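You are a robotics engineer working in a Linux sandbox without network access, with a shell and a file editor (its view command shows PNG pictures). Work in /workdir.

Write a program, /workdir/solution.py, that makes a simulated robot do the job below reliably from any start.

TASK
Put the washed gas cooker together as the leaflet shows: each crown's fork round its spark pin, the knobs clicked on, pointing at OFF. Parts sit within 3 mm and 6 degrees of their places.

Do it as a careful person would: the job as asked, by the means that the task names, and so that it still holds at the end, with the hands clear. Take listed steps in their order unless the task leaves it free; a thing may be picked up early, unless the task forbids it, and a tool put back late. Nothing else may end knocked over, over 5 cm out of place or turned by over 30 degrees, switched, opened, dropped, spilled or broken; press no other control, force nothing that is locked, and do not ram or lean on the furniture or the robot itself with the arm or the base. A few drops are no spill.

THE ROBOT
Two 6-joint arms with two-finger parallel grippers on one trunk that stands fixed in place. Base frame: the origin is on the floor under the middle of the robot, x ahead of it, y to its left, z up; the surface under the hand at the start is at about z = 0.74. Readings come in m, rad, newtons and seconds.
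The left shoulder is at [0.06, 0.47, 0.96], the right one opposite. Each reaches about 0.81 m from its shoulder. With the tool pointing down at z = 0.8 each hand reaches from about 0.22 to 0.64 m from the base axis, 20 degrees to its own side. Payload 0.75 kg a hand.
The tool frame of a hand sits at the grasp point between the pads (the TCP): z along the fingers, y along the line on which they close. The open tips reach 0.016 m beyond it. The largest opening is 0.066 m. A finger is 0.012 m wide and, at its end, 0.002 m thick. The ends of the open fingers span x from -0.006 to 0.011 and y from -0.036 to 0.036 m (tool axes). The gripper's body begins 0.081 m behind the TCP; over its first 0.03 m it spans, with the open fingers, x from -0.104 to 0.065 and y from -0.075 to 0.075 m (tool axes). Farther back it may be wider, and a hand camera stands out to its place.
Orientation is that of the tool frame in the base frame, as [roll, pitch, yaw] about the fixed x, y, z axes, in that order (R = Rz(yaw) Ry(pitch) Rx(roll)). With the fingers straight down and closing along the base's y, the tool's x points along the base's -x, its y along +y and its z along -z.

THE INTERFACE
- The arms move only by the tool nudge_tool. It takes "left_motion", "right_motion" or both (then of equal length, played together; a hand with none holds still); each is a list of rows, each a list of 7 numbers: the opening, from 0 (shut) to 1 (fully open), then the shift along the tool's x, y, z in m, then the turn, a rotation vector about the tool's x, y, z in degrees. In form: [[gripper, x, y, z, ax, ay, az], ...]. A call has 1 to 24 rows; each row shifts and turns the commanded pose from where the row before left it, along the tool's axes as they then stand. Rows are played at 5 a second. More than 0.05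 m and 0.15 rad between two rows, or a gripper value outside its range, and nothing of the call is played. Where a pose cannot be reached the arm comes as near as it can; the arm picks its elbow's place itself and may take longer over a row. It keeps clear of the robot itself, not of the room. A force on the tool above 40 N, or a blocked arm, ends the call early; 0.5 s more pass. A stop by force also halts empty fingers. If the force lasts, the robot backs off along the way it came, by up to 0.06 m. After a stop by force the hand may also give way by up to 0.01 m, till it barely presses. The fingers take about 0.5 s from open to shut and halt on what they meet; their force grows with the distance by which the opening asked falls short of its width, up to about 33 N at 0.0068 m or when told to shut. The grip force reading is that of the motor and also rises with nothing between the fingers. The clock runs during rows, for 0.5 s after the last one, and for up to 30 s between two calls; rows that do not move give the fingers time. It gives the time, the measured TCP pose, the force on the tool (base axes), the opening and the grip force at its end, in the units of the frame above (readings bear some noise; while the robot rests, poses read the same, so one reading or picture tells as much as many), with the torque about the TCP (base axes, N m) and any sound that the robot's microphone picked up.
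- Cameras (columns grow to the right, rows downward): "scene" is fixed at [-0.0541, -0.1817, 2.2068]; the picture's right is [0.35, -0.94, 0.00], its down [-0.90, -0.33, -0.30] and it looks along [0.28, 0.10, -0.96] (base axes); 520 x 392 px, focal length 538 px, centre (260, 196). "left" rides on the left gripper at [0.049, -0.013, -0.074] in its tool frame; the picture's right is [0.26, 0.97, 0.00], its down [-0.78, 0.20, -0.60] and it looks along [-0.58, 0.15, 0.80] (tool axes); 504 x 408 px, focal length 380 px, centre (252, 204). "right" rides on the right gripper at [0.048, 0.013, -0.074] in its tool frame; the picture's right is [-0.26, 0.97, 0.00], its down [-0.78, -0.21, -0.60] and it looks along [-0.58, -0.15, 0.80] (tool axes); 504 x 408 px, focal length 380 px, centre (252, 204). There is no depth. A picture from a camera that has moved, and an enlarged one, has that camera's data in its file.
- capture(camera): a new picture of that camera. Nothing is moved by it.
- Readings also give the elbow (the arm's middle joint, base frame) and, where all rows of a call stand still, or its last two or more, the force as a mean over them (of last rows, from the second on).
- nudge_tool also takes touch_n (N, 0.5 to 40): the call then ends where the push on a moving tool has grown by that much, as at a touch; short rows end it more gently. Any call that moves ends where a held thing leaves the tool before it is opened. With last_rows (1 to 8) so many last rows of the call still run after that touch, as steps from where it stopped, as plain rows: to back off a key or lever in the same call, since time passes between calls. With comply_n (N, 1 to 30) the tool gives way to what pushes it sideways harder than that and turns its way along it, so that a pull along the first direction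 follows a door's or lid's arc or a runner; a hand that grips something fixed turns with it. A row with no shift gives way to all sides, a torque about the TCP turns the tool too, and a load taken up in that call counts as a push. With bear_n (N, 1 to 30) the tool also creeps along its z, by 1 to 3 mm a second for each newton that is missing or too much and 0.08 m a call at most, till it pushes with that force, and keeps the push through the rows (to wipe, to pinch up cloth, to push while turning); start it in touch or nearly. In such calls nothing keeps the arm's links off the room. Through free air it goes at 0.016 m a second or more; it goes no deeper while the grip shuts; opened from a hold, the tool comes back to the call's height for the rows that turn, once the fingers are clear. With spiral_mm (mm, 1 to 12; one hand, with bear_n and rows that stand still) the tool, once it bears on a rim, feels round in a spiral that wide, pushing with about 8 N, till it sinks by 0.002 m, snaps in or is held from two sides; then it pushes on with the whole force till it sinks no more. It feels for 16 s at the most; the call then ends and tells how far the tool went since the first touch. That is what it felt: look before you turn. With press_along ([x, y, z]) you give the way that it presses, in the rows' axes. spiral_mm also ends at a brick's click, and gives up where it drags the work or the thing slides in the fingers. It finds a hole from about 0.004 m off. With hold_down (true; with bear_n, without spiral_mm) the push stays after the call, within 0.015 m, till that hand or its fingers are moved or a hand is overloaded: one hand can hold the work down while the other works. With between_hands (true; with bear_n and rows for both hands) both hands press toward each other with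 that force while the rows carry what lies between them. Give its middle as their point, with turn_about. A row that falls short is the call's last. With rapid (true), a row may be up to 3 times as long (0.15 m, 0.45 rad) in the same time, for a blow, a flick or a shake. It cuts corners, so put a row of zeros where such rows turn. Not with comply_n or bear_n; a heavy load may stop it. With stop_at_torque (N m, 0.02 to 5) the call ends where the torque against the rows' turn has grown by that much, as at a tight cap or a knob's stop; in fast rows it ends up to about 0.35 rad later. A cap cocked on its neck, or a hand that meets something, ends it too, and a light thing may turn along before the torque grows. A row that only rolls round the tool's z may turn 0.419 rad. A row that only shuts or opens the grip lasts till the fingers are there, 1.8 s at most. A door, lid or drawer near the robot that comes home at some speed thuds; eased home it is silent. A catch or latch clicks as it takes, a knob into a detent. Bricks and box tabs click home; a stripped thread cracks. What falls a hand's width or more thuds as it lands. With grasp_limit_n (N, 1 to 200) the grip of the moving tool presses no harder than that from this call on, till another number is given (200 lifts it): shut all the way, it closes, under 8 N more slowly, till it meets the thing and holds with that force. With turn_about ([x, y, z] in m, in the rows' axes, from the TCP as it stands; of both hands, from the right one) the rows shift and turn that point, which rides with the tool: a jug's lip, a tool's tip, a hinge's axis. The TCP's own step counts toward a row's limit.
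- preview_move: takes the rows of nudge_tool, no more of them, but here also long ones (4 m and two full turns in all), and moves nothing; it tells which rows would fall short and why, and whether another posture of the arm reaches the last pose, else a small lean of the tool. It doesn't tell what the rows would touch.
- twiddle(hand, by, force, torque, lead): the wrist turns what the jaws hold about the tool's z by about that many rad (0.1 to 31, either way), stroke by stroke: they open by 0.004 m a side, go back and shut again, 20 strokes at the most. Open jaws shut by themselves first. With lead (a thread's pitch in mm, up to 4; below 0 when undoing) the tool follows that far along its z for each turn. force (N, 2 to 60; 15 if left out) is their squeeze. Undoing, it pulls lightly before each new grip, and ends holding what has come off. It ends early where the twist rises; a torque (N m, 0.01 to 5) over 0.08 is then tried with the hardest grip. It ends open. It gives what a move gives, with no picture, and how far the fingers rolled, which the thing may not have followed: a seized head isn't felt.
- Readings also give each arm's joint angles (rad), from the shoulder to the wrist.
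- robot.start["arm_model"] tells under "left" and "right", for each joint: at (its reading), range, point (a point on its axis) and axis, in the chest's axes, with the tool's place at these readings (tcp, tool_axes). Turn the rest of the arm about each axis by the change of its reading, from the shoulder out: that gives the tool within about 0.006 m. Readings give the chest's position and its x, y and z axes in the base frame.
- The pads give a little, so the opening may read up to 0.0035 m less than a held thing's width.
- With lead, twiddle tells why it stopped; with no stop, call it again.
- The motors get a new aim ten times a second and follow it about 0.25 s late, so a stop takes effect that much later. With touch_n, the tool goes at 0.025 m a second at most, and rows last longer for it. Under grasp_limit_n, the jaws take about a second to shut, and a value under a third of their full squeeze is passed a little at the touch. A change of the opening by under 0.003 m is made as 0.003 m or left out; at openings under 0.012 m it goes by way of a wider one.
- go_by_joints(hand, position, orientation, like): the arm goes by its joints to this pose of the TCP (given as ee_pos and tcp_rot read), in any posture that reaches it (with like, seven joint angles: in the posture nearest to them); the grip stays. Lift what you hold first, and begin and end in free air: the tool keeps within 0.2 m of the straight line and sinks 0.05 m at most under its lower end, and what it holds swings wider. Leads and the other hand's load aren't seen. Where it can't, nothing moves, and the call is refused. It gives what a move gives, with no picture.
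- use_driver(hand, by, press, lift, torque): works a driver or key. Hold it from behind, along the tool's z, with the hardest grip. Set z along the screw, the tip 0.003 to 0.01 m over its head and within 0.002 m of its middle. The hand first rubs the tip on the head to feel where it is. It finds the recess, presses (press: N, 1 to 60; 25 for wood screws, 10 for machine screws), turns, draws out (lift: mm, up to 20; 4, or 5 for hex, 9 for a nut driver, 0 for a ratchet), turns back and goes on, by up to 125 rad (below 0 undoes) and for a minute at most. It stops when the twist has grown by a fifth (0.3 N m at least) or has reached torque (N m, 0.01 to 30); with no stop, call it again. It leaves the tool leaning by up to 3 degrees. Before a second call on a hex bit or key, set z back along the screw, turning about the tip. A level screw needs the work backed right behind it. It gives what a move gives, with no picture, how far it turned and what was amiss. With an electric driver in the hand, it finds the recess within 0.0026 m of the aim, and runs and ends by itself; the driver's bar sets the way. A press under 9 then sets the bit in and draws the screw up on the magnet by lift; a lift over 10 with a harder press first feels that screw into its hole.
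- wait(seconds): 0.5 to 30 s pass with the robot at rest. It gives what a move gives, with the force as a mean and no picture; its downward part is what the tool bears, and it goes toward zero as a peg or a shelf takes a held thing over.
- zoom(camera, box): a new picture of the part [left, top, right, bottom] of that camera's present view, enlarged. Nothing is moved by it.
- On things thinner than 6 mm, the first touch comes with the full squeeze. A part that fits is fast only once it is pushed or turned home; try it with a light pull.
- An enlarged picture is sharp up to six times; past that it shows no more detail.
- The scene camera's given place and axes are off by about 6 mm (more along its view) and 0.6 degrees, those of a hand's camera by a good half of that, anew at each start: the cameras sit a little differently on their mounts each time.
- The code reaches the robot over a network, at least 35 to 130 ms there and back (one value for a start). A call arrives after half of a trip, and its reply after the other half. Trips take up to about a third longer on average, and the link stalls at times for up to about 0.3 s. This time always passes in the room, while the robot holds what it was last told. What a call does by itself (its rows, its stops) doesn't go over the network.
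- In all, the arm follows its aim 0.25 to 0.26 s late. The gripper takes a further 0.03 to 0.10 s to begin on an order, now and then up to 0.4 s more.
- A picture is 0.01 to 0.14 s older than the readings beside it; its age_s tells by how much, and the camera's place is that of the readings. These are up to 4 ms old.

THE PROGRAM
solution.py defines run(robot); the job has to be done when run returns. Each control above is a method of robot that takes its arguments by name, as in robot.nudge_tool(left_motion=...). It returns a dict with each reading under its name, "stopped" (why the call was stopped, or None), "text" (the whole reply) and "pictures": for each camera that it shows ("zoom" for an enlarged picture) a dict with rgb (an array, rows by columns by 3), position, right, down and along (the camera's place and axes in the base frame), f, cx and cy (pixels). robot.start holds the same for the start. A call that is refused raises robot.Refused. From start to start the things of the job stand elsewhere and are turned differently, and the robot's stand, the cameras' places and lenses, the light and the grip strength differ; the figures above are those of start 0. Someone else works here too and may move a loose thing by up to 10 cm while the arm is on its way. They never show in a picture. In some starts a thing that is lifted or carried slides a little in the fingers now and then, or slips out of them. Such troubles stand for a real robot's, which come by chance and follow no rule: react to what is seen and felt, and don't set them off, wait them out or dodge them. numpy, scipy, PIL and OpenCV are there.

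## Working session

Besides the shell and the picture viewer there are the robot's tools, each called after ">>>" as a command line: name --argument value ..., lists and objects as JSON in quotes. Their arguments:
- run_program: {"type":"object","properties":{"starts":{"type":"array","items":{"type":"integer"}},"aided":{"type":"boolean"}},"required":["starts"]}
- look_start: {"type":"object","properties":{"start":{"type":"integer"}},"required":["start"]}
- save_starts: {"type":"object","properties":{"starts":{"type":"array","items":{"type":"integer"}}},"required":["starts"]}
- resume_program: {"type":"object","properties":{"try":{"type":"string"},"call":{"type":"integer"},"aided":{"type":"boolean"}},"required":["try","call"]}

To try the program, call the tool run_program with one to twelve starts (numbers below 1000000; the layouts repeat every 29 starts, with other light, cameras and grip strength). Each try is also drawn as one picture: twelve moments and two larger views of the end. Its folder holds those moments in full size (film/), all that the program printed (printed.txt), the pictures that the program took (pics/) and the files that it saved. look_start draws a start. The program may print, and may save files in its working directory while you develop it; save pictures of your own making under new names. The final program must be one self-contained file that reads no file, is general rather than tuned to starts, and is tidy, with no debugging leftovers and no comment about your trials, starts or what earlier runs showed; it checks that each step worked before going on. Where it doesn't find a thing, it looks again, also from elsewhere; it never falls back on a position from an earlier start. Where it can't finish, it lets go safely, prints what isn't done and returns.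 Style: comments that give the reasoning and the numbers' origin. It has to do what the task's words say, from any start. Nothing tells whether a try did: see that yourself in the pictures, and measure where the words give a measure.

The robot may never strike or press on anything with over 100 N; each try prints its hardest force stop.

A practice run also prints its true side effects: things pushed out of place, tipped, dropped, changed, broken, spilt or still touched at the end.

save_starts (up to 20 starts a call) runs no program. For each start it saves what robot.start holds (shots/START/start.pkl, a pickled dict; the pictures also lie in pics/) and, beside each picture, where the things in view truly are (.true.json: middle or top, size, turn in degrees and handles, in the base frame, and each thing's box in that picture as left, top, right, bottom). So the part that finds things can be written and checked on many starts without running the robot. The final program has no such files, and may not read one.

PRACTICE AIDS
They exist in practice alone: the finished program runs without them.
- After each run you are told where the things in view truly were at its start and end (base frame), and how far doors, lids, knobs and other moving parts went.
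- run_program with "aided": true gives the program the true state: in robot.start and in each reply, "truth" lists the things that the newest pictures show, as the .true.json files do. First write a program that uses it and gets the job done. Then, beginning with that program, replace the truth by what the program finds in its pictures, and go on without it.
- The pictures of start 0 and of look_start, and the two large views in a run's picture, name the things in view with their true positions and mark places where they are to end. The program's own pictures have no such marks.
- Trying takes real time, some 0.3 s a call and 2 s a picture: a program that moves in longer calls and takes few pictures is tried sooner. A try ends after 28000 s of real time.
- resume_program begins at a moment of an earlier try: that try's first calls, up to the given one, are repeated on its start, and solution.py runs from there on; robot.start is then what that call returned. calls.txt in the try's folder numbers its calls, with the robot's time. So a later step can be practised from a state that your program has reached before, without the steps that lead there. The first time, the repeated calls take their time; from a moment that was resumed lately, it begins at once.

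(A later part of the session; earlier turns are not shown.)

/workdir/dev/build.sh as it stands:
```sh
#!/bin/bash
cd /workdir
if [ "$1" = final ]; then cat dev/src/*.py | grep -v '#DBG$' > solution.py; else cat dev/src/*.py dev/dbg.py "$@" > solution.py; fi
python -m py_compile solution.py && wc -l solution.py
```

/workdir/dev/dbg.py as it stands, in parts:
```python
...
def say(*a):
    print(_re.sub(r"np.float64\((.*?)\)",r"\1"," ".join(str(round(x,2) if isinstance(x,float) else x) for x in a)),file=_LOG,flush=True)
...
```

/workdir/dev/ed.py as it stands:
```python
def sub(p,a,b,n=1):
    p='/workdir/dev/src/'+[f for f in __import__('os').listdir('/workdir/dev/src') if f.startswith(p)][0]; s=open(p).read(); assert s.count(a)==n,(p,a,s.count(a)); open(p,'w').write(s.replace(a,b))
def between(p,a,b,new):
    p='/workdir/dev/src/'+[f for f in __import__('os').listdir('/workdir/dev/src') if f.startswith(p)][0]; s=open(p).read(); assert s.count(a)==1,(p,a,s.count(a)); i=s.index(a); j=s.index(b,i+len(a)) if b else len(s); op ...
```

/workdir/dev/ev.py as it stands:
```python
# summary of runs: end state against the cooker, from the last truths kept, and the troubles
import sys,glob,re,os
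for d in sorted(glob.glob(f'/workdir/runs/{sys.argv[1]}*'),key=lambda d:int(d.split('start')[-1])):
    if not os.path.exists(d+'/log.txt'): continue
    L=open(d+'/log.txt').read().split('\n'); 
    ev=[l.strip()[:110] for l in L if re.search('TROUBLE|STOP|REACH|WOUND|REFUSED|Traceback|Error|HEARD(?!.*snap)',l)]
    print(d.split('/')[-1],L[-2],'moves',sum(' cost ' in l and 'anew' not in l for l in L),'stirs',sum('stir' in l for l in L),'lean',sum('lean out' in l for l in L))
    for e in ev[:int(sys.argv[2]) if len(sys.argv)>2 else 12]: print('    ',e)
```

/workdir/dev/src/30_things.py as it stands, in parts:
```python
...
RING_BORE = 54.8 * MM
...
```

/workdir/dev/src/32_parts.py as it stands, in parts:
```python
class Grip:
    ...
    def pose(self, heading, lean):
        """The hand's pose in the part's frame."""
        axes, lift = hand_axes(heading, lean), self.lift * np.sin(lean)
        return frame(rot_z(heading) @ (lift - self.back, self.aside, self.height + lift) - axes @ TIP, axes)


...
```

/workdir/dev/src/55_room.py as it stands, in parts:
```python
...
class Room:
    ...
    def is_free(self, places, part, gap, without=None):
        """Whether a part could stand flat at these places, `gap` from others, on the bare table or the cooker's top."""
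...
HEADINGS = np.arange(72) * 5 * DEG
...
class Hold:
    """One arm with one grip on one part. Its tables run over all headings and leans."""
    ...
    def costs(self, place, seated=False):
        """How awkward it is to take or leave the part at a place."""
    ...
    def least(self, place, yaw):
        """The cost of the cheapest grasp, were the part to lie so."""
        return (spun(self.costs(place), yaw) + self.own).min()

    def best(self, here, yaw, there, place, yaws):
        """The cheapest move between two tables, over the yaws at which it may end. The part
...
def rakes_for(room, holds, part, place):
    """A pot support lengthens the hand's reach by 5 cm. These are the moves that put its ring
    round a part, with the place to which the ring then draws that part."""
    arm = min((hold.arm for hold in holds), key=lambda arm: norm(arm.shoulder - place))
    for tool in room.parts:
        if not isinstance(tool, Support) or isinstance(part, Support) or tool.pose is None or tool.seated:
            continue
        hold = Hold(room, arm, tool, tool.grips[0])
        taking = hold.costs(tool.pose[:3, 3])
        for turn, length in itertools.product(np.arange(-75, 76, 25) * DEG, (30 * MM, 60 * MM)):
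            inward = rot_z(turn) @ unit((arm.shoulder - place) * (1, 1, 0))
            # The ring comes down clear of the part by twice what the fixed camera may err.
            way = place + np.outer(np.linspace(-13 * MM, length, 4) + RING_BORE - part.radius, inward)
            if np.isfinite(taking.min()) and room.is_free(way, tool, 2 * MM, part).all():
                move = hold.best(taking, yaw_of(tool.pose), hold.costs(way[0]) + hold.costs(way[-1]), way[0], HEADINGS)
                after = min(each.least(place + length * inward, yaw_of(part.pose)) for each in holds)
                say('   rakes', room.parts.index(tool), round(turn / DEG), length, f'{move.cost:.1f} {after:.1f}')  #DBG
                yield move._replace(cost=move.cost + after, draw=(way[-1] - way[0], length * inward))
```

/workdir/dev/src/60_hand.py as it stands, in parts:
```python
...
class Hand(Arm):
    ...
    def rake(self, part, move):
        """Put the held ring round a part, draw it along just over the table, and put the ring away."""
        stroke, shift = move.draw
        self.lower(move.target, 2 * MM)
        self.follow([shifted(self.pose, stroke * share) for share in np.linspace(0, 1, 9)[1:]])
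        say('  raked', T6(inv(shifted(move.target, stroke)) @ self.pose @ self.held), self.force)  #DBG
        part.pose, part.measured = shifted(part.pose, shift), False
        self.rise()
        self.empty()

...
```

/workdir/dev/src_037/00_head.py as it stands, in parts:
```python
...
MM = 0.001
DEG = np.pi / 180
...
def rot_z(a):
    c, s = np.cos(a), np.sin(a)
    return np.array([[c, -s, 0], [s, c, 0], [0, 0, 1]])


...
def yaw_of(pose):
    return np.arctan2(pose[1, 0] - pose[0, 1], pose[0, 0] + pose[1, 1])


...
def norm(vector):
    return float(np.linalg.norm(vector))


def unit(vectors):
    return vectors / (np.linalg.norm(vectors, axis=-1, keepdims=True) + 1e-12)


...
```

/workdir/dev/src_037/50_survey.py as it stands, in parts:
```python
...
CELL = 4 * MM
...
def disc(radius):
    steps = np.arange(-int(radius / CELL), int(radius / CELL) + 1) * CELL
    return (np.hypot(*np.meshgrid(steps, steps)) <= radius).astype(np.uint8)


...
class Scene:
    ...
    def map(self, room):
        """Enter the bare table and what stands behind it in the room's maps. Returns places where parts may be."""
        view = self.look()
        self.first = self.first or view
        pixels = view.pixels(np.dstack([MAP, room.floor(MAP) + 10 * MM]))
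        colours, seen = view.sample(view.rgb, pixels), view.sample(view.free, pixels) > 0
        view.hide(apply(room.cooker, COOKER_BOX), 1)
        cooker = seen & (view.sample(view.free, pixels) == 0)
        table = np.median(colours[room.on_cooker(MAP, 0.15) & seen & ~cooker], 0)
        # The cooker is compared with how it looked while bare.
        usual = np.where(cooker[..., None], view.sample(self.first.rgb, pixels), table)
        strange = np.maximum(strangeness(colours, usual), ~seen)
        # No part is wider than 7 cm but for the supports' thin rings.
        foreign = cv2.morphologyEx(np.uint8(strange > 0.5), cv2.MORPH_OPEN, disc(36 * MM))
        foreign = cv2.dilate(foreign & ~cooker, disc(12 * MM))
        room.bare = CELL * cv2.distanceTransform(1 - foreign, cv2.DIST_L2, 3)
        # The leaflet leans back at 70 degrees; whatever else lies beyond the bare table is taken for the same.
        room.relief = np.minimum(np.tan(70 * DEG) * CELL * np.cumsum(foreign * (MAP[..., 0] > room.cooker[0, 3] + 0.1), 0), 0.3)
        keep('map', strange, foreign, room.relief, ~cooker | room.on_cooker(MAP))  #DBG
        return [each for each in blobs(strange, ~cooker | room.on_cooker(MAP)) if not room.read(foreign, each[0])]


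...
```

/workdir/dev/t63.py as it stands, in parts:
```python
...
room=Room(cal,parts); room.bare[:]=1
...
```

View /workdir/dev/a.png

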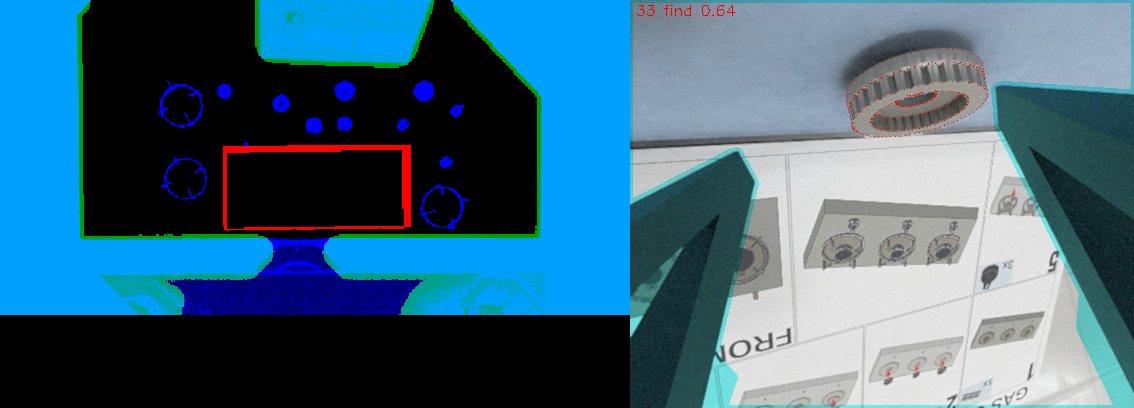

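```bash
cd /workdir/dev; python - <<'EOF'
from ed import *
sub('50','''        foreign = cv2.morphologyEx(np.uint8(strange > 0.5), cv2.MORPH_OPEN, disc(36 * MM))
        foreign = cv2.dilate(foreign & ~cooker, disc(12 * MM))
        room.bare = CELL * cv2.distanceTransform(1 - foreign, cv2.DIST_L2, 3)
''','''        foreign = cv2.morphologyEx(np.uint8(strange > 0.5), cv2.MORPH_OPEN, disc(36 * MM)) & ~cooker
        room.bare = CELL * cv2.distanceTransform(1 - foreign, cv2.DIST_L2, 3)
        foreign = cv2.dilate(foreign, disc(12 * MM))
''')
between('55','''    arm = min((hold.arm for hold in holds), key=lambda arm''',None,'''    arm = min((hold.arm for hold in holds), key=lambda arm: norm(arm.shoulder - place))
    tools = [each for each in room.parts if isinstance(each, Support) and each.pose is not None and not each.seated]
    if isinstance(part, Support) or not tools:
        return
    tool = min(tools, key=lambda each: norm(arm.shoulder - each.pose[:3, 3]))
    hold = Hold(room, arm, tool, tool.grips[0])
    taking = hold.costs(tool.pose[:3, 3])
    for turn, length in itertools.product(np.arange(-80, 81, 20) * DEG, np.arange(30, 121, 30) * MM):
        inward = rot_z(turn) @ unit((arm.shoulder - place) * (1, 1, 0))
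        # The ring comes down clear of the part by twice what the fixed camera may err.
        way = place + np.outer(np.linspace(-13 * MM, length, 6) + RING_BORE - part.radius, inward)
        # Its radius is that of the prongs, which stand out by 4 mm.
        if room.is_free(way, tool, -2 * MM, part).all():
            move = hold.best(taking, yaw_of(tool.pose), hold.costs(way[0]) + hold.costs(way[-1]), way[0], HEADINGS)
            after = min(each.least(place + length * inward, yaw_of(part.pose)) for each in holds)
            say('   rakes', room.parts.index(tool), round(turn / DEG), length, f'{move.cost:.1f} {after:.1f}')  #DBG
            yield move._replace(cost=move.cost + after + 10 * length, draw=(way[-1] - way[0], length * inward))


''')
sub('60','''np.linspace(0, 1, 9)[1:]''','''np.linspace(0, 1, 13)[1:]''')
EOF
python t63.py 28 'large crown' .711 -.036 v; python - <<'EOF'
import glob,re
import numpy as np
for d in sorted(glob.glob('/workdir/runs/03[1-8]_start*/log.txt')):
    o=[];cur=[]
    for l in open(d):
        if l.startswith('  mouth'): cur=[]
        if l.startswith('  press'):
            f=np.array(re.findall(r'\[(.*?)\]',l)[0].split(),float); cur.append(f)
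            if 'snap' in l: o.append(f'{len(cur)}:{max(c[2] for c in cur):.0f}/{max(np.linalg.norm(c) for c in cur):.0f}'); cur=[]
        if (l.startswith('  end') or l.startswith('TROUBLE')) and cur: o.append(f'NO{len(cur)}:{max(c[2] for c in cur):.0f}/{max(np.linalg.norm(c) for c in cur):.0f}'); cur=[]
    if any(x[:2]=='NO' or int(x.split(':')[0])>6 for x in o): print(d.split('/')[3],*o)
EOF
```

```text
   rakes 8 -80 0.03 12.6 inf
   rakes 8 -60 0.03 12.2 inf
   rakes 8 -40 0.03 12.4 inf
   rakes 8 -20 0.03 12.6 inf
   rakes 8 0 0.03 12.7 inf
   rakes 8 20 0.03 12.5 inf
   rakes 8 40 0.03 12.3 inf
   rakes 8 40 0.06 13.1 7.9
   rakes 8 40 0.09 13.8 3.4
   rakes 8 40 0.12 14.1 1.9
   rakes 8 60 0.03 12.1 inf
   rakes 8 60 0.06 12.4 inf
   rakes 8 60 0.09 12.6 inf
   rakes 8 60 0.12 12.6 5.8
   rakes 8 80 0.03 12.6 inf
   rakes 8 80 0.06 12.4 inf
   rakes 8 80 0.09 12.3 inf
   rakes 8 80 0.12 12.3 inf
17.160269515400557 pot support right 47.5 [ 0.7107 -0.0371  0.74  ] (array([-0.0374, -0.1276,  0.    ]), array([-0.0337, -0.1152,  0.    ])) 1.4682273864746094
031_start12 7:14/15 6:20/23 5:18/20
031_start20 6:21/22 7:26/28 4:16/18
031_start21 7:22/25 6:18/20 4:12/15
031_start22 5:14/16 6:18/19 7:18/21
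031_start23 6:22/25 7:18/22 6:19/20
031_start24 5:20/23 7:19/24 6:19/21
031_start25 5:15/16 7:24/26 5:21/23
031_start27 4:17/23 6:16/17 7:21/22
034_start17 6:21/22 5:15/17 5:18/19 7:20/21
034_start28 5:15/19 8:24/25 5:20/23
036_start42 7:24/24 5:15/19 4:18/21
037_start60 6:20/21 7:26/33 6:17/19
037_start62 4:13/13 7:29/30 7:26/28
037_start66 7:21/22 6:25/30 5:16/19
037_start67 6:22/25 8:23/24 7:20/22
037_start68 6:19/22 8:22/25 5:16/19
037_start69 7:24/25 5:21/26 6:17/18
037_start86 7:20/22 6:16/16 5:21/25
038_start59 6:22/22 NO11:28/34 6:22/26 6:21/22
038_start68 6:21/23 7:22/23 5:17/18
```

```bash
cd /workdir; dev/build.sh; python dev/t18.py 0 0 3 v
```

```text
1963 solution.py
0 n12: wnR10cL0 wnR48cR0 wnL10 apR5cL0 apR10 apL38cR0 rtR0 rtL0 rtL0 obR0 obR0 obR10cL0 30s
1 n12: wnR10cL0 wnL20cR0 wnL20 apR30cL0 apR40cR5 apL30cR0 rtR0 rtL0 rtL0 obR0 obR0 obR5cL0 33s
2 n12: wnR25cL0 wnL10cR0 wnL15 apR5cL0 apR15 apL20cR0 rtR0 rtL0 rtL0 obR0 obR0 obR0cL0 31s
0 medium crown it0 at [ 0.61 -0.01] d=0.718 off=82 back=[ 0.24 -0.01] cost 11.1 lean 48 grip1 False
```

>>> run_program --starts '[57,58,63,70,72,73,74,76,77,78,79,80]' --aided true

```text
start 57: the program ran to its end; ended at 1145 s after 844 calls; force stops 0; side effects: none; picture: runs/039_start57/film.png
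truly, at the start (base frame, m): table-top gas cooker middle [0.419, 0.0, 0.781], turned -89.0 degrees; large flame crown middle [0.683, -0.08, 0.75], turned -20.0 degrees; large flame cap middle [0.683, -0.31, 0.746], turned -161.0 degrees; round pot support middle [0.437, 0.364, 0.763], turned -112.0 degrees; small flame crown middle [0.682, 0.248, 0.75], turned -145.0 degrees; small flame cap middle [0.592, -0.084, 0.746], turned -36.0 degrees; round pot support middle [0.642, 0.375, 0.763], turned -17.0 degrees; medium flame crown middle [0.65, 0.093, 0.75], turned -101.0 degrees; medium flame cap middle [0.585, 0.002, 0.746], turned -90.0 degrees; round pot support middle [0.355, -0.364, 0.763], turned 63.0 degrees; gas knob middle [0.628, -0.404, 0.753], turned 31.0 degrees; gas knob middle [0.482, -0.374, 0.753], turned -104.0 degrees; gas knob middle [0.589, -0.251, 0.753], turned -149.0 degrees
truly, at the end (base frame, m): table-top gas cooker middle [0.419, 0.0, 0.781], turned -89.0 degrees; large flame crown middle [0.433, 0.166, 0.815], turned -89.0 degrees; large flame cap middle [0.427, 0.167, 0.826], turned -91.0 degrees; round pot support middle [0.43, 0.002, 0.821], turned -90.0 degrees; small flame cap middle [0.431, 0.001, 0.826], turned -6.0 degrees; round pot support middle [0.428, 0.167, 0.821], turned 0.0 degrees; medium flame cap middle [0.434, -0.165, 0.826], turned 122.0 degrees; round pot support middle [0.434, -0.165, 0.821], turned 90.0 degrees; gas knob middle [0.329, -0.166, 0.813], turned -89.0 degrees; gas knob middle [0.327, -0.001, 0.813], turned -88.0 degrees; gas knob middle [0.324, 0.164, 0.813], turned -89.0 degrees

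start 58: the program ran to its end; ended at 999 s after 717 calls; force stops 0; side effects: none; picture: runs/039_start58/film.png
truly, at the start (base frame, m): table-top gas cooker middle [0.358, 0.0, 0.781], turned -90.0 degrees; large flame crown middle [0.544, -0.109, 0.75], turned -22.0 degrees; large flame cap middle [0.485, -0.363, 0.746], turned 89.0 degrees; round pot support middle [0.346, 0.387, 0.763], turned 28.0 degrees; small flame crown middle [0.551, 0.121, 0.75], turned -80.0 degrees; small flame cap middle [0.601, -0.247, 0.746], turned -162.0 degrees; round pot support middle [0.531, 0.388, 0.763], turned -135.0 degrees; medium flame crown middle [0.611, -0.009, 0.75], turned 31.0 degrees; medium flame cap middle [0.651, 0.092, 0.746], turned -85.0 degrees; round pot support middle [0.319, -0.402, 0.763], turned 3.0 degrees; gas knob middle [0.612, -0.384, 0.753], turned -3.0 degrees; gas knob middle [0.415, -0.566, 0.753], turned 19.0 degrees; gas knob middle [0.556, -0.315, 0.753], turned 49.0 degrees
truly, at the end (base frame, m): table-top gas cooker middle [0.358, 0.0, 0.781], turned -90.0 degrees; large flame crown middle [0.374, 0.165, 0.815], turned -92.0 degrees; large flame cap middle [0.368, 0.166, 0.826], turned 164.0 degrees; round pot support middle [0.371, -0.001, 0.821], turned 0.0 degrees; small flame crown middle [0.376, 0.0, 0.815], turned -92.0 degrees; small flame cap middle [0.371, 0.0, 0.826], turned -127.0 degrees; round pot support middle [0.368, 0.165, 0.821], turned 179.0 degrees; medium flame crown middle [0.376, -0.166, 0.815], turned -90.0 degrees; medium flame cap middle [0.37, -0.166, 0.826], turned 151.0 degrees; round pot support middle [0.37, -0.165, 0.821], turned 0.0 degrees; gas knob middle [0.266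, -0.001, 0.813], turned -90.0 degrees; gas knob middle [0.267, -0.166, 0.813], turned -89.0 degrees; gas knob middle [0.265, 0.164, 0.813], turned -91.0 degrees

start 63: the program ran to its end; ended at 1024 s after 689 calls; force stops 0; side effects: none; picture: runs/039_start63/film.png
truly, at the start (base frame, m): table-top gas cooker middle [0.383, 0.11, 0.781], turned -90.0 degrees; large flame crown middle [0.635, 0.076, 0.75], turned 105.0 degrees; large flame cap middle [0.646, -0.135, 0.746], turned 11.0 degrees; round pot support middle [0.3, 0.45, 0.763], turned -75.0 degrees; small flame crown middle [0.618, 0.178, 0.75], turned 26.0 degrees; small flame cap middle [0.547, 0.052, 0.746], turned 63.0 degrees; round pot support middle [0.53, 0.443, 0.763], turned -174.0 degrees; medium flame crown middle [0.64, 0.273, 0.75], turned -150.0 degrees; medium flame cap middle [0.652, 0.373, 0.746], turned -42.0 degrees; round pot support middle [0.372, -0.349, 0.763], turned 132.0 degrees; gas knob middle [0.497, -0.207, 0.753], turned 110.0 degrees; gas knob middle [0.557, -0.335, 0.753], turned -126.0 degrees; gas knob middle [0.583, -0.22, 0.753], turned -7.0 degrees
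truly, at the end (base frame, m): table-top gas cooker middle [0.383, 0.11, 0.781], turned -90.0 degrees; large flame crown middle [0.4, 0.275, 0.815], turned -89.0 degrees; large flame cap middle [0.395, 0.275, 0.826], turned 70.0 degrees; round pot support middle [0.396, 0.109, 0.821], turned -90.0 degrees; small flame crown middle [0.4, 0.109, 0.815], turned -91.0 degrees; small flame cap middle [0.394, 0.11, 0.826], turned 27.0 degrees; round pot support middle [0.396, 0.274, 0.821], turned 180.0 degrees; medium flame cap middle [0.395, -0.056, 0.826], turned -88.0 degrees; round pot support middle [0.395, -0.054, 0.821], turned 180.0 degrees; gas knob middle [0.291, 0.275, 0.813], turned -91.0 degrees; gas knob middle [0.291, -0.055, 0.813], turned -90.0 degrees; gas knob middle [0.291, 0.11, 0.813], turned -90.0 degrees
large crown: the left arm stopped: stopped in row 4 (left hand): the held thing left the tool; the commanded pose is now the measured one
pot support: it is not where it was

start 70: the program ran to its end; ended at 980 s after 699 calls; force stops 0; side effects: none; picture: runs/039_start70/film.png
truly, at the start (base frame, m): table-top gas cooker middle [0.313, -0.061, 0.781], turned -90.0 degrees; large flame crown middle [0.587, -0.143, 0.75], turned -20.0 degrees; large flame cap middle [0.531, -0.283, 0.746], turned 105.0 degrees; round pot support middle [0.289, 0.336, 0.763], turned 177.0 degrees; small flame crown middle [0.491, 0.111, 0.75], turned -125.0 degrees; small flame cap middle [0.499, -0.179, 0.746], turned 57.0 degrees; round pot support middle [0.536, 0.342, 0.763], turned 69.0 degrees; medium flame crown middle [0.493, -0.058, 0.75], turned -130.0 degrees; medium flame cap middle [0.591, 0.152, 0.746], turned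 -83.0 degrees; round pot support middle [0.257, -0.423, 0.763], turned -92.0 degrees; gas knob middle [0.501, -0.41, 0.753], turned 73.0 degrees; gas knob middle [0.418, -0.455, 0.753], turned 133.0 degrees; gas knob middle [0.457, -0.349, 0.753], turned -78.0 degrees; leaflet middle [0.757, 0.003, 0.873], turned -90.0 degrees
truly, at the end (base frame, m): table-top gas cooker middle [0.313, -0.061, 0.781], turned -90.0 degrees; large flame crown middle [0.332, 0.103, 0.815], turned -91.0 degrees; large flame cap middle [0.327, 0.104, 0.826], turned -180.0 degrees; round pot support middle [0.325, -0.06, 0.821], turned 90.0 degrees; small flame crown middle [0.33, -0.061, 0.815], turned -89.0 degrees; small flame cap middle [0.324, -0.061, 0.826], turned 83.0 degrees; round pot support middle [0.325, 0.103, 0.821], turned 0.0 degrees; medium flame crown middle [0.329, -0.227, 0.815], turned -91.0 degrees; medium flame cap middle [0.324, -0.228, 0.826], turned -154.0 degrees; round pot support middle [0.325, -0.226, 0.821], turned 89.0 degrees; gas knob middle [0.221, -0.06, 0.813], turned -90.0 degrees; gas knob middle [0.219, -0.225, 0.813], turned -90.0 degrees; gas knob middle [0.222, 0.105, 0.813], turned -90.0 degrees

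start 72: the program ran to its end; ended at 991 s after 679 calls; force stops 0; side effects: none; picture: runs/039_start72/film.png
truly, at the start (base frame, m): table-top gas cooker middle [0.316, 0.03, 0.781], turned -90.0 degrees; large flame crown middle [0.604, -0.063, 0.75], turned -111.0 degrees; large flame cap middle [0.593, -0.255, 0.746], turned 77.0 degrees; round pot support middle [0.359, 0.373, 0.763], turned 107.0 degrees; small flame crown middle [0.522, 0.221, 0.75], turned -80.0 degrees; small flame cap middle [0.513, -0.108, 0.746], turned 8.0 degrees; round pot support middle [0.536, 0.36, 0.763], turned -28.0 degrees; medium flame crown middle [0.5, 0.146, 0.75], turned -72.0 degrees; medium flame cap middle [0.531, 0.034, 0.746], turned -64.0 degrees; round pot support middle [0.278, -0.353, 0.763], turned -89.0 degrees; gas knob middle [0.323, -0.256, 0.753], turned -94.0 degrees; gas knob middle [0.412, -0.348, 0.753], turned -89.0 degrees; gas knob middle [0.526, -0.21, 0.753], turned 178.0 degrees
truly, at the end (base frame, m): table-top gas cooker middle [0.316, 0.03, 0.781], turned -90.0 degrees; large flame crown middle [0.333, 0.195, 0.815], turned -89.0 degrees; large flame cap middle [0.328, 0.194, 0.826], turned 118.0 degrees; round pot support middle [0.326, 0.195, 0.821], turned 0.0 degrees; small flame crown middle [0.333, 0.03, 0.815], turned -92.0 degrees; small flame cap middle [0.327, 0.03, 0.826], turned 31.0 degrees; round pot support middle [0.329, 0.03, 0.821], turned -90.0 degrees; medium flame crown middle [0.335, -0.135, 0.815], turned -86.0 degrees; medium flame cap middle [0.329, -0.135, 0.826], turned -88.0 degrees; round pot support middle [0.33, -0.134, 0.821], turned -89.0 degrees; gas knob middle [0.224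, 0.03, 0.813], turned -88.0 degrees; gas knob middle [0.225, -0.135, 0.813], turned -89.0 degrees; gas knob middle [0.223, 0.195, 0.813], turned -90.0 degrees
small crown: it is not where it was

start 73: the program ran to its end; ended at 1166 s after 807 calls; force stops 0; side effects: none; picture: runs/039_start73/film.png
truly, at the start (base frame, m): table-top gas cooker middle [0.371, -0.048, 0.781], turned -91.0 degrees; large flame crown middle [0.568, -0.188, 0.75], turned 101.0 degrees; large flame cap middle [0.584, -0.277, 0.746], turned -175.0 degrees; round pot support middle [0.372, 0.368, 0.763], turned 131.0 degrees; small flame crown middle [0.642, 0.179, 0.75], turned 145.0 degrees; small flame cap middle [0.563, -0.073, 0.746], turned 94.0 degrees; round pot support middle [0.579, 0.344, 0.763], turned 122.0 degrees; medium flame crown middle [0.648, 0.048, 0.75], turned 125.0 degrees; medium flame cap middle [0.55, 0.097, 0.746], turned 64.0 degrees; round pot support middle [0.322, -0.479, 0.763], turned 34.0 degrees; gas knob middle [0.323, -0.356, 0.753], turned -57.0 degrees; gas knob middle [0.451, -0.37, 0.753], turned -117.0 degrees; gas knob middle [0.597, -0.356, 0.753], turned 69.0 degrees
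truly, at the end (base frame, m): table-top gas cooker middle [0.371, -0.048, 0.781], turned -91.0 degrees; large flame crown middle [0.391, 0.116, 0.815], turned -92.0 degrees; large flame cap middle [0.385, 0.116, 0.826], turned -121.0 degrees; round pot support middle [0.388, 0.116, 0.821], turned 179.0 degrees; small flame crown middle [0.389, -0.049, 0.815], turned -91.0 degrees; small flame cap middle [0.383, -0.05, 0.826], turned -33.0 degrees; round pot support middle [0.384, -0.05, 0.821], turned 89.0 degrees; medium flame crown middle [0.386, -0.214, 0.815], turned -93.0 degrees; medium flame cap middle [0.381, -0.213, 0.826], turned 86.0 degrees; round pot support middle [0.381, -0.214, 0.821], turned 89.0 degrees; gas knob middle [0.279, -0.046, 0.813], turned -90.0 degrees; gas knob middle [0.276, -0.211, 0.813], turned -90.0 degrees; gas knob middle [0.283, 0.118, 0.813], turned -92.0 degrees
medium crown: the left arm stopped: stopped in row 4 (left hand): the held thing left the tool; the commanded pose is now the measured one
small cap: the fingers did not close on it
medium cap: the right arm stopped: stopped in row 4 (right hand): the held thing left the tool; the commanded pose is now the measured one

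start 74: the program ran to its end; ended at 1160 s after 821 calls; force stops 0; side effects: none; picture: runs/039_start74/film.png
truly, at the start (base frame, m): table-top gas cooker middle [0.383, 0.06, 0.781], turned -90.0 degrees; large flame crown middle [0.555, -0.124, 0.75], turned 166.0 degrees; large flame cap middle [0.629, 0.065, 0.746], turned 90.0 degrees; round pot support middle [0.352, 0.446, 0.763], turned -5.0 degrees; small flame crown middle [0.558, 0.276, 0.75], turned -145.0 degrees; small flame cap middle [0.555, 0.02, 0.746], turned 109.0 degrees; round pot support middle [0.534, 0.418, 0.763], turned -59.0 degrees; medium flame crown middle [0.636, 0.149, 0.75], turned -174.0 degrees; medium flame cap middle [0.548, 0.111, 0.746], turned -103.0 degrees; round pot support middle [0.31, -0.32, 0.763], turned -101.0 degrees; gas knob middle [0.475, -0.257, 0.753], turned 125.0 degrees; gas knob middle [0.445, -0.442, 0.753], turned -137.0 degrees; gas knob middle [0.641, -0.177, 0.753], turned -9.0 degrees
truly, at the end (base frame, m): table-top gas cooker middle [0.382, 0.06, 0.781], turned -90.0 degrees; large flame crown middle [0.4, 0.224, 0.815], turned -90.0 degrees; large flame cap middle [0.396, 0.223, 0.826], turned -51.0 degrees; round pot support middle [0.395, 0.226, 0.821], turned 0.0 degrees; small flame crown middle [0.4, 0.06, 0.815], turned -93.0 degrees; small flame cap middle [0.395, 0.061, 0.826], turned 49.0 degrees; round pot support middle [0.395, 0.059, 0.821], turned -90.0 degrees; medium flame crown middle [0.399, -0.106, 0.815], turned -91.0 degrees; medium flame cap middle [0.394, -0.107, 0.826], turned 176.0 degrees; round pot support middle [0.393, -0.107, 0.821], turned -180.0 degrees; gas knob middle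 [0.291, 0.225, 0.813], turned -91.0 degrees; gas knob middle [0.29, -0.105, 0.813], turned -90.0 degrees; gas knob middle [0.29, 0.06, 0.813], turned -90.0 degrees

start 76: the program ran to its end; ended at 1005 s after 679 calls; force stops 0; side effects: none; picture: runs/039_start76/film.png
truly, at the start (base frame, m): table-top gas cooker middle [0.333, 0.01, 0.781], turned -90.0 degrees; large flame crown middle [0.521, -0.151, 0.75], turned -66.0 degrees; large flame cap middle [0.624, -0.266, 0.746], turned 157.0 degrees; round pot support middle [0.285, 0.372, 0.763], turned -119.0 degrees; small flame cap middle [0.61, -0.151, 0.746], turned 130.0 degrees; round pot support middle [0.631, 0.351, 0.763], turned 2.0 degrees; medium flame crown middle [0.605, 0.119, 0.75], turned -72.0 degrees; medium flame cap middle [0.525, -0.024, 0.746], turned -180.0 degrees; round pot support middle [0.279, -0.388, 0.763], turned -60.0 degrees; gas knob middle [0.401, -0.287, 0.753], turned -72.0 degrees; gas knob middle [0.516, -0.3, 0.753], turned -96.0 degrees; gas knob middle [0.487, -0.355, 0.753], turned 17.0 degrees
truly, at the end (base frame, m): table-top gas cooker middle [0.333, 0.01, 0.781], turned -90.0 degrees; large flame crown middle [0.35, 0.175, 0.815], turned -92.0 degrees; large flame cap middle [0.344, 0.175, 0.826], turned -115.0 degrees; round pot support middle [0.344, 0.174, 0.821], turned -91.0 degrees; small flame crown middle [0.351, 0.011, 0.815], turned -90.0 degrees; small flame cap middle [0.345, 0.011, 0.826], turned 160.0 degrees; round pot support middle [0.345, 0.009, 0.821], turned 0.0 degrees; medium flame crown middle [0.35, -0.155, 0.815], turned -91.0 degrees; medium flame cap middle [0.345, -0.155, 0.826], turned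 -170.0 degrees; round pot support middle [0.345, -0.156, 0.821], turned 0.0 degrees; gas knob middle [0.241, 0.175, 0.813], turned -92.0 degrees; gas knob middle [0.241, 0.01, 0.813], turned -88.0 degrees; gas knob middle [0.241, -0.155, 0.813], turned -91.0 degrees

start 77: the program ran to its end; ended at 944 s after 671 calls; force stops 0; side effects: none; picture: runs/039_start77/film.png
truly, at the start (base frame, m): table-top gas cooker middle [0.364, -0.069, 0.781], turned -89.0 degrees; large flame crown middle [0.59, -0.173, 0.75], turned -90.0 degrees; large flame cap middle [0.644, -0.315, 0.746], turned 81.0 degrees; round pot support middle [0.309, 0.317, 0.763], turned -152.0 degrees; small flame crown middle [0.65, 0.045, 0.75], turned -27.0 degrees; small flame cap middle [0.562, -0.257, 0.746], turned -56.0 degrees; round pot support middle [0.623, 0.305, 0.763], turned -123.0 degrees; medium flame crown middle [0.542, 0.123, 0.75], turned 32.0 degrees; medium flame cap middle [0.604, -0.061, 0.746], turned 26.0 degrees; round pot support middle [0.354, -0.476, 0.763], turned -159.0 degrees; gas knob middle [0.474, -0.361, 0.753], turned 86.0 degrees; gas knob middle [0.61, -0.512, 0.753], turned 75.0 degrees; gas knob middle [0.529, -0.386, 0.753], turned 164.0 degrees
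truly, at the end (base frame, m): table-top gas cooker middle [0.364, -0.069, 0.781], turned -89.0 degrees; large flame crown middle [0.378, 0.097, 0.815], turned -91.0 degrees; large flame cap middle [0.373, 0.097, 0.826], turned 132.0 degrees; round pot support middle [0.371, 0.096, 0.821], turned -179.0 degrees; small flame crown middle [0.382, -0.069, 0.815], turned -84.0 degrees; small flame cap middle [0.376, -0.07, 0.826], turned -25.0 degrees; round pot support middle [0.376, -0.069, 0.821], turned -88.0 degrees; medium flame crown middle [0.386, -0.234, 0.815], turned -90.0 degrees; medium flame cap middle [0.38, -0.234, 0.826], turned -97.0 degrees; round pot support middle [0.38, -0.235, 0.821], turned -88.0 degrees; gas knob middle [0.269, 0.094, 0.813], turned -89.0 degrees; gas knob middle [0.276, -0.236, 0.813], turned -88.0 degrees; gas knob middle [0.272, -0.071, 0.813], turned -90.0 degrees
pot support: the fingers did not close on it

start 78: the program ran to its end; ended at 1073 s after 753 calls; force stops 0; side effects: none; picture: runs/039_start78/film.png
truly, at the start (base frame, m): table-top gas cooker middle [0.361, -0.029, 0.781], turned -90.0 degrees; large flame crown middle [0.627, -0.211, 0.75], turned -113.0 degrees; large flame cap middle [0.528, -0.404, 0.746], turned 170.0 degrees; round pot support middle [0.28, 0.326, 0.763], turned 110.0 degrees; small flame crown middle [0.692, 0.184, 0.75], turned 32.0 degrees; small flame cap middle [0.642, -0.055, 0.746], turned -25.0 degrees; round pot support middle [0.455, 0.367, 0.763], turned 175.0 degrees; medium flame crown middle [0.569, 0.071, 0.75], turned -65.0 degrees; medium flame cap middle [0.548, -0.05, 0.746], turned -62.0 degrees; round pot support middle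 [0.303, -0.407, 0.763], turned 89.0 degrees; gas knob middle [0.522, -0.241, 0.753], turned 34.0 degrees; gas knob middle [0.453, -0.356, 0.753], turned -65.0 degrees; gas knob middle [0.576, -0.311, 0.753], turned -42.0 degrees
truly, at the end (base frame, m): table-top gas cooker middle [0.361, -0.029, 0.781], turned -90.0 degrees; large flame crown middle [0.378, 0.137, 0.815], turned -90.0 degrees; large flame cap middle [0.372, 0.138, 0.826], turned -114.0 degrees; round pot support middle [0.375, -0.029, 0.821], turned 90.0 degrees; small flame crown middle [0.379, -0.029, 0.815], turned -87.0 degrees; small flame cap middle [0.373, -0.03, 0.826], turned -156.0 degrees; round pot support middle [0.373, 0.135, 0.821], turned -180.0 degrees; medium flame crown middle [0.379, -0.194, 0.815], turned -90.0 degrees; medium flame cap middle [0.374, -0.195, 0.826], turned -61.0 degrees; round pot support middle [0.375, -0.193, 0.821], turned 89.0 degrees; gas knob middle [0.269, 0.136, 0.813], turned -90.0 degrees; gas knob middle [0.27, -0.194, 0.813], turned -89.0 degrees; gas knob middle [0.269, -0.029, 0.813], turned -89.0 degrees

start 79: the program ran to its end; ended at 990 s after 716 calls; force stops 0; side effects: none; picture: runs/039_start79/film.png
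truly, at the start (base frame, m): table-top gas cooker middle [0.378, -0.044, 0.781], turned -89.0 degrees; large flame crown middle [0.65, -0.147, 0.75], turned 21.0 degrees; large flame cap middle [0.56, -0.399, 0.746], turned -116.0 degrees; round pot support middle [0.301, 0.325, 0.763], turned 139.0 degrees; small flame crown middle [0.57, 0.192, 0.75], turned -160.0 degrees; small flame cap middle [0.569, -0.008, 0.746], turned -125.0 degrees; round pot support middle [0.481, 0.378, 0.763], turned 97.0 degrees; medium flame crown middle [0.57, 0.114, 0.75], turned -92.0 degrees; medium flame cap middle [0.563, -0.161, 0.746], turned 108.0 degrees; round pot support middle [0.343, -0.499, 0.763], turned 31.0 degrees; gas knob middle [0.439, -0.336, 0.753], turned 31.0 degrees; gas knob middle [0.553, -0.321, 0.753], turned -42.0 degrees; gas knob middle [0.63, -0.234, 0.753], turned -155.0 degrees
truly, at the end (base frame, m): table-top gas cooker middle [0.378, -0.044, 0.781], turned -89.0 degrees; large flame crown middle [0.392, 0.121, 0.815], turned -88.0 degrees; large flame cap middle [0.388, 0.121, 0.826], turned -39.0 degrees; round pot support middle [0.39, -0.044, 0.821], turned -179.0 degrees; small flame crown middle [0.396, -0.044, 0.815], turned -87.0 degrees; small flame cap middle [0.39, -0.045, 0.826], turned -116.0 degrees; round pot support middle [0.387, 0.12, 0.821], turned 91.0 degrees; medium flame crown middle [0.397, -0.209, 0.815], turned -88.0 degrees; medium flame cap middle [0.392, -0.21, 0.826], turned 114.0 degrees; round pot support middle [0.392, -0.208, 0.821], turned 90.0 degrees; gas knob middle [0.288, -0.21, 0.813], turned -89.0 degrees; gas knob middle [0.286, -0.045, 0.813], turned -91.0 degrees; gas knob middle [0.283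, 0.12, 0.813], turned -90.0 degrees

start 80: the program ran to its end; ended at 1098 s after 826 calls; force stops 0; side effects: none; picture: runs/039_start80/film.png
truly, at the start (base frame, m): table-top gas cooker middle [0.366, -0.036, 0.781], turned -94.0 degrees; large flame crown middle [0.621, -0.155, 0.75], turned -60.0 degrees; large flame cap middle [0.59, -0.259, 0.746], turned -121.0 degrees; round pot support middle [0.403, 0.357, 0.763], turned 117.0 degrees; small flame crown middle [0.566, 0.147, 0.75], turned 67.0 degrees; small flame cap middle [0.554, -0.039, 0.746], turned -159.0 degrees; round pot support middle [0.64, 0.287, 0.763], turned -177.0 degrees; medium flame crown middle [0.56, 0.049, 0.75], turned -64.0 degrees; medium flame cap middle [0.648, -0.061, 0.746], turned 106.0 degrees; round pot support middle [0.298, -0.397, 0.763], turned 71.0 degrees; gas knob middle [0.425, -0.369, 0.753], turned -56.0 degrees; gas knob middle [0.578, -0.44, 0.753], turned -125.0 degrees; gas knob middle [0.539, -0.353, 0.753], turned -104.0 degrees
truly, at the end (base frame, m): table-top gas cooker middle [0.366, -0.036, 0.781], turned -94.0 degrees; large flame crown middle [0.393, 0.127, 0.815], turned -94.0 degrees; large flame cap middle [0.387, 0.129, 0.826], turned -15.0 degrees; round pot support middle [0.387, 0.129, 0.821], turned 86.0 degrees; small flame crown middle [0.384, -0.037, 0.815], turned -90.0 degrees; small flame cap middle [0.378, -0.038, 0.826], turned -149.0 degrees; round pot support middle [0.378, -0.036, 0.821], turned 177.0 degrees; medium flame crown middle [0.373, -0.202, 0.815], turned -96.0 degrees; medium flame cap middle [0.369, -0.201, 0.826], turned 4.0 degrees; round pot support middle [0.368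, -0.202, 0.821], turned 86.0 degrees; gas knob middle [0.274, -0.03, 0.813], turned -93.0 degrees; gas knob middle [0.263, -0.195, 0.813], turned -93.0 degrees; gas knob middle [0.284, 0.135, 0.813], turned -97.0 degrees
large cap: the right arm stopped: stopped in row 4 (right hand): the held thing left the tool; the commanded pose is now the measured one
```

```bash
cd /workdir/dev; python ev.py 039 | cut -c1-220 | head -80; wc -l src/*
```

```text
039_start57 calls 844 real 1266 moves 22 stirs 16 lean 0
     HEARD 793 'pop'
039_start58 calls 717 real 1160 moves 18 stirs 18 lean 0
039_start63 calls 689 real 1189 moves 19 stirs 21 lean 0
     STOP 131 stopped in row 4 (left hand): the held thing left the tool; the commanded pose is now the measured on
     TROUBLE large crown the left arm stopped: stopped in row 4 (left hand): the held thing left the tool; the comm
     TROUBLE pot support it is not where it was
039_start70 calls 699 real 1147 moves 16 stirs 19 lean 0
039_start72 calls 679 real 1162 moves 18 stirs 17 lean 0
     TROUBLE small crown it is not where it was
039_start73 calls 807 real 1294 moves 21 stirs 17 lean 0
     STOP 126 stopped in row 4 (left hand): the held thing left the tool; the commanded pose is now the measured on
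     TROUBLE medium crown the left arm stopped: stopped in row 4 (left hand): the held thing left the tool; the com
     TROUBLE small cap the fingers did not close on it
     STOP 380 stopped in row 4 (right hand): the held thing left the tool; the commanded pose is now the measured o
     TROUBLE medium cap the right arm stopped: stopped in row 4 (right hand): the held thing left the tool; the com
039_start74 calls 821 real 1298 moves 18 stirs 23 lean 0
039_start76 calls 679 real 1184 moves 18 stirs 21 lean 0
039_start77 calls 671 real 1130 moves 16 stirs 17 lean 0
     TROUBLE pot support the fingers did not close on it
039_start78 calls 753 real 1196 moves 18 stirs 12 lean 0
039_start79 calls 716 real 1168 moves 16 stirs 14 lean 0
039_start80 calls 826 real 1275 moves 19 stirs 22 lean 0
     STOP 394 stopped in row 4 (right hand): the held thing left the tool; the commanded pose is now the measured o
     TROUBLE large cap the right arm stopped: stopped in row 4 (right hand): the held thing left the tool; the comm
  109 src/00_head.py
  185 src/20_vision.py
   83 src/25_solids.py
   81 src/30_things.py
  179 src/32_parts.py
  276 src/35_arm.py
   92 src/40_calib.py
  141 src/50_survey.py
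  224 src/55_room.py
  295 src/60_hand.py
  263 src/70_job.py
 1928 total
```

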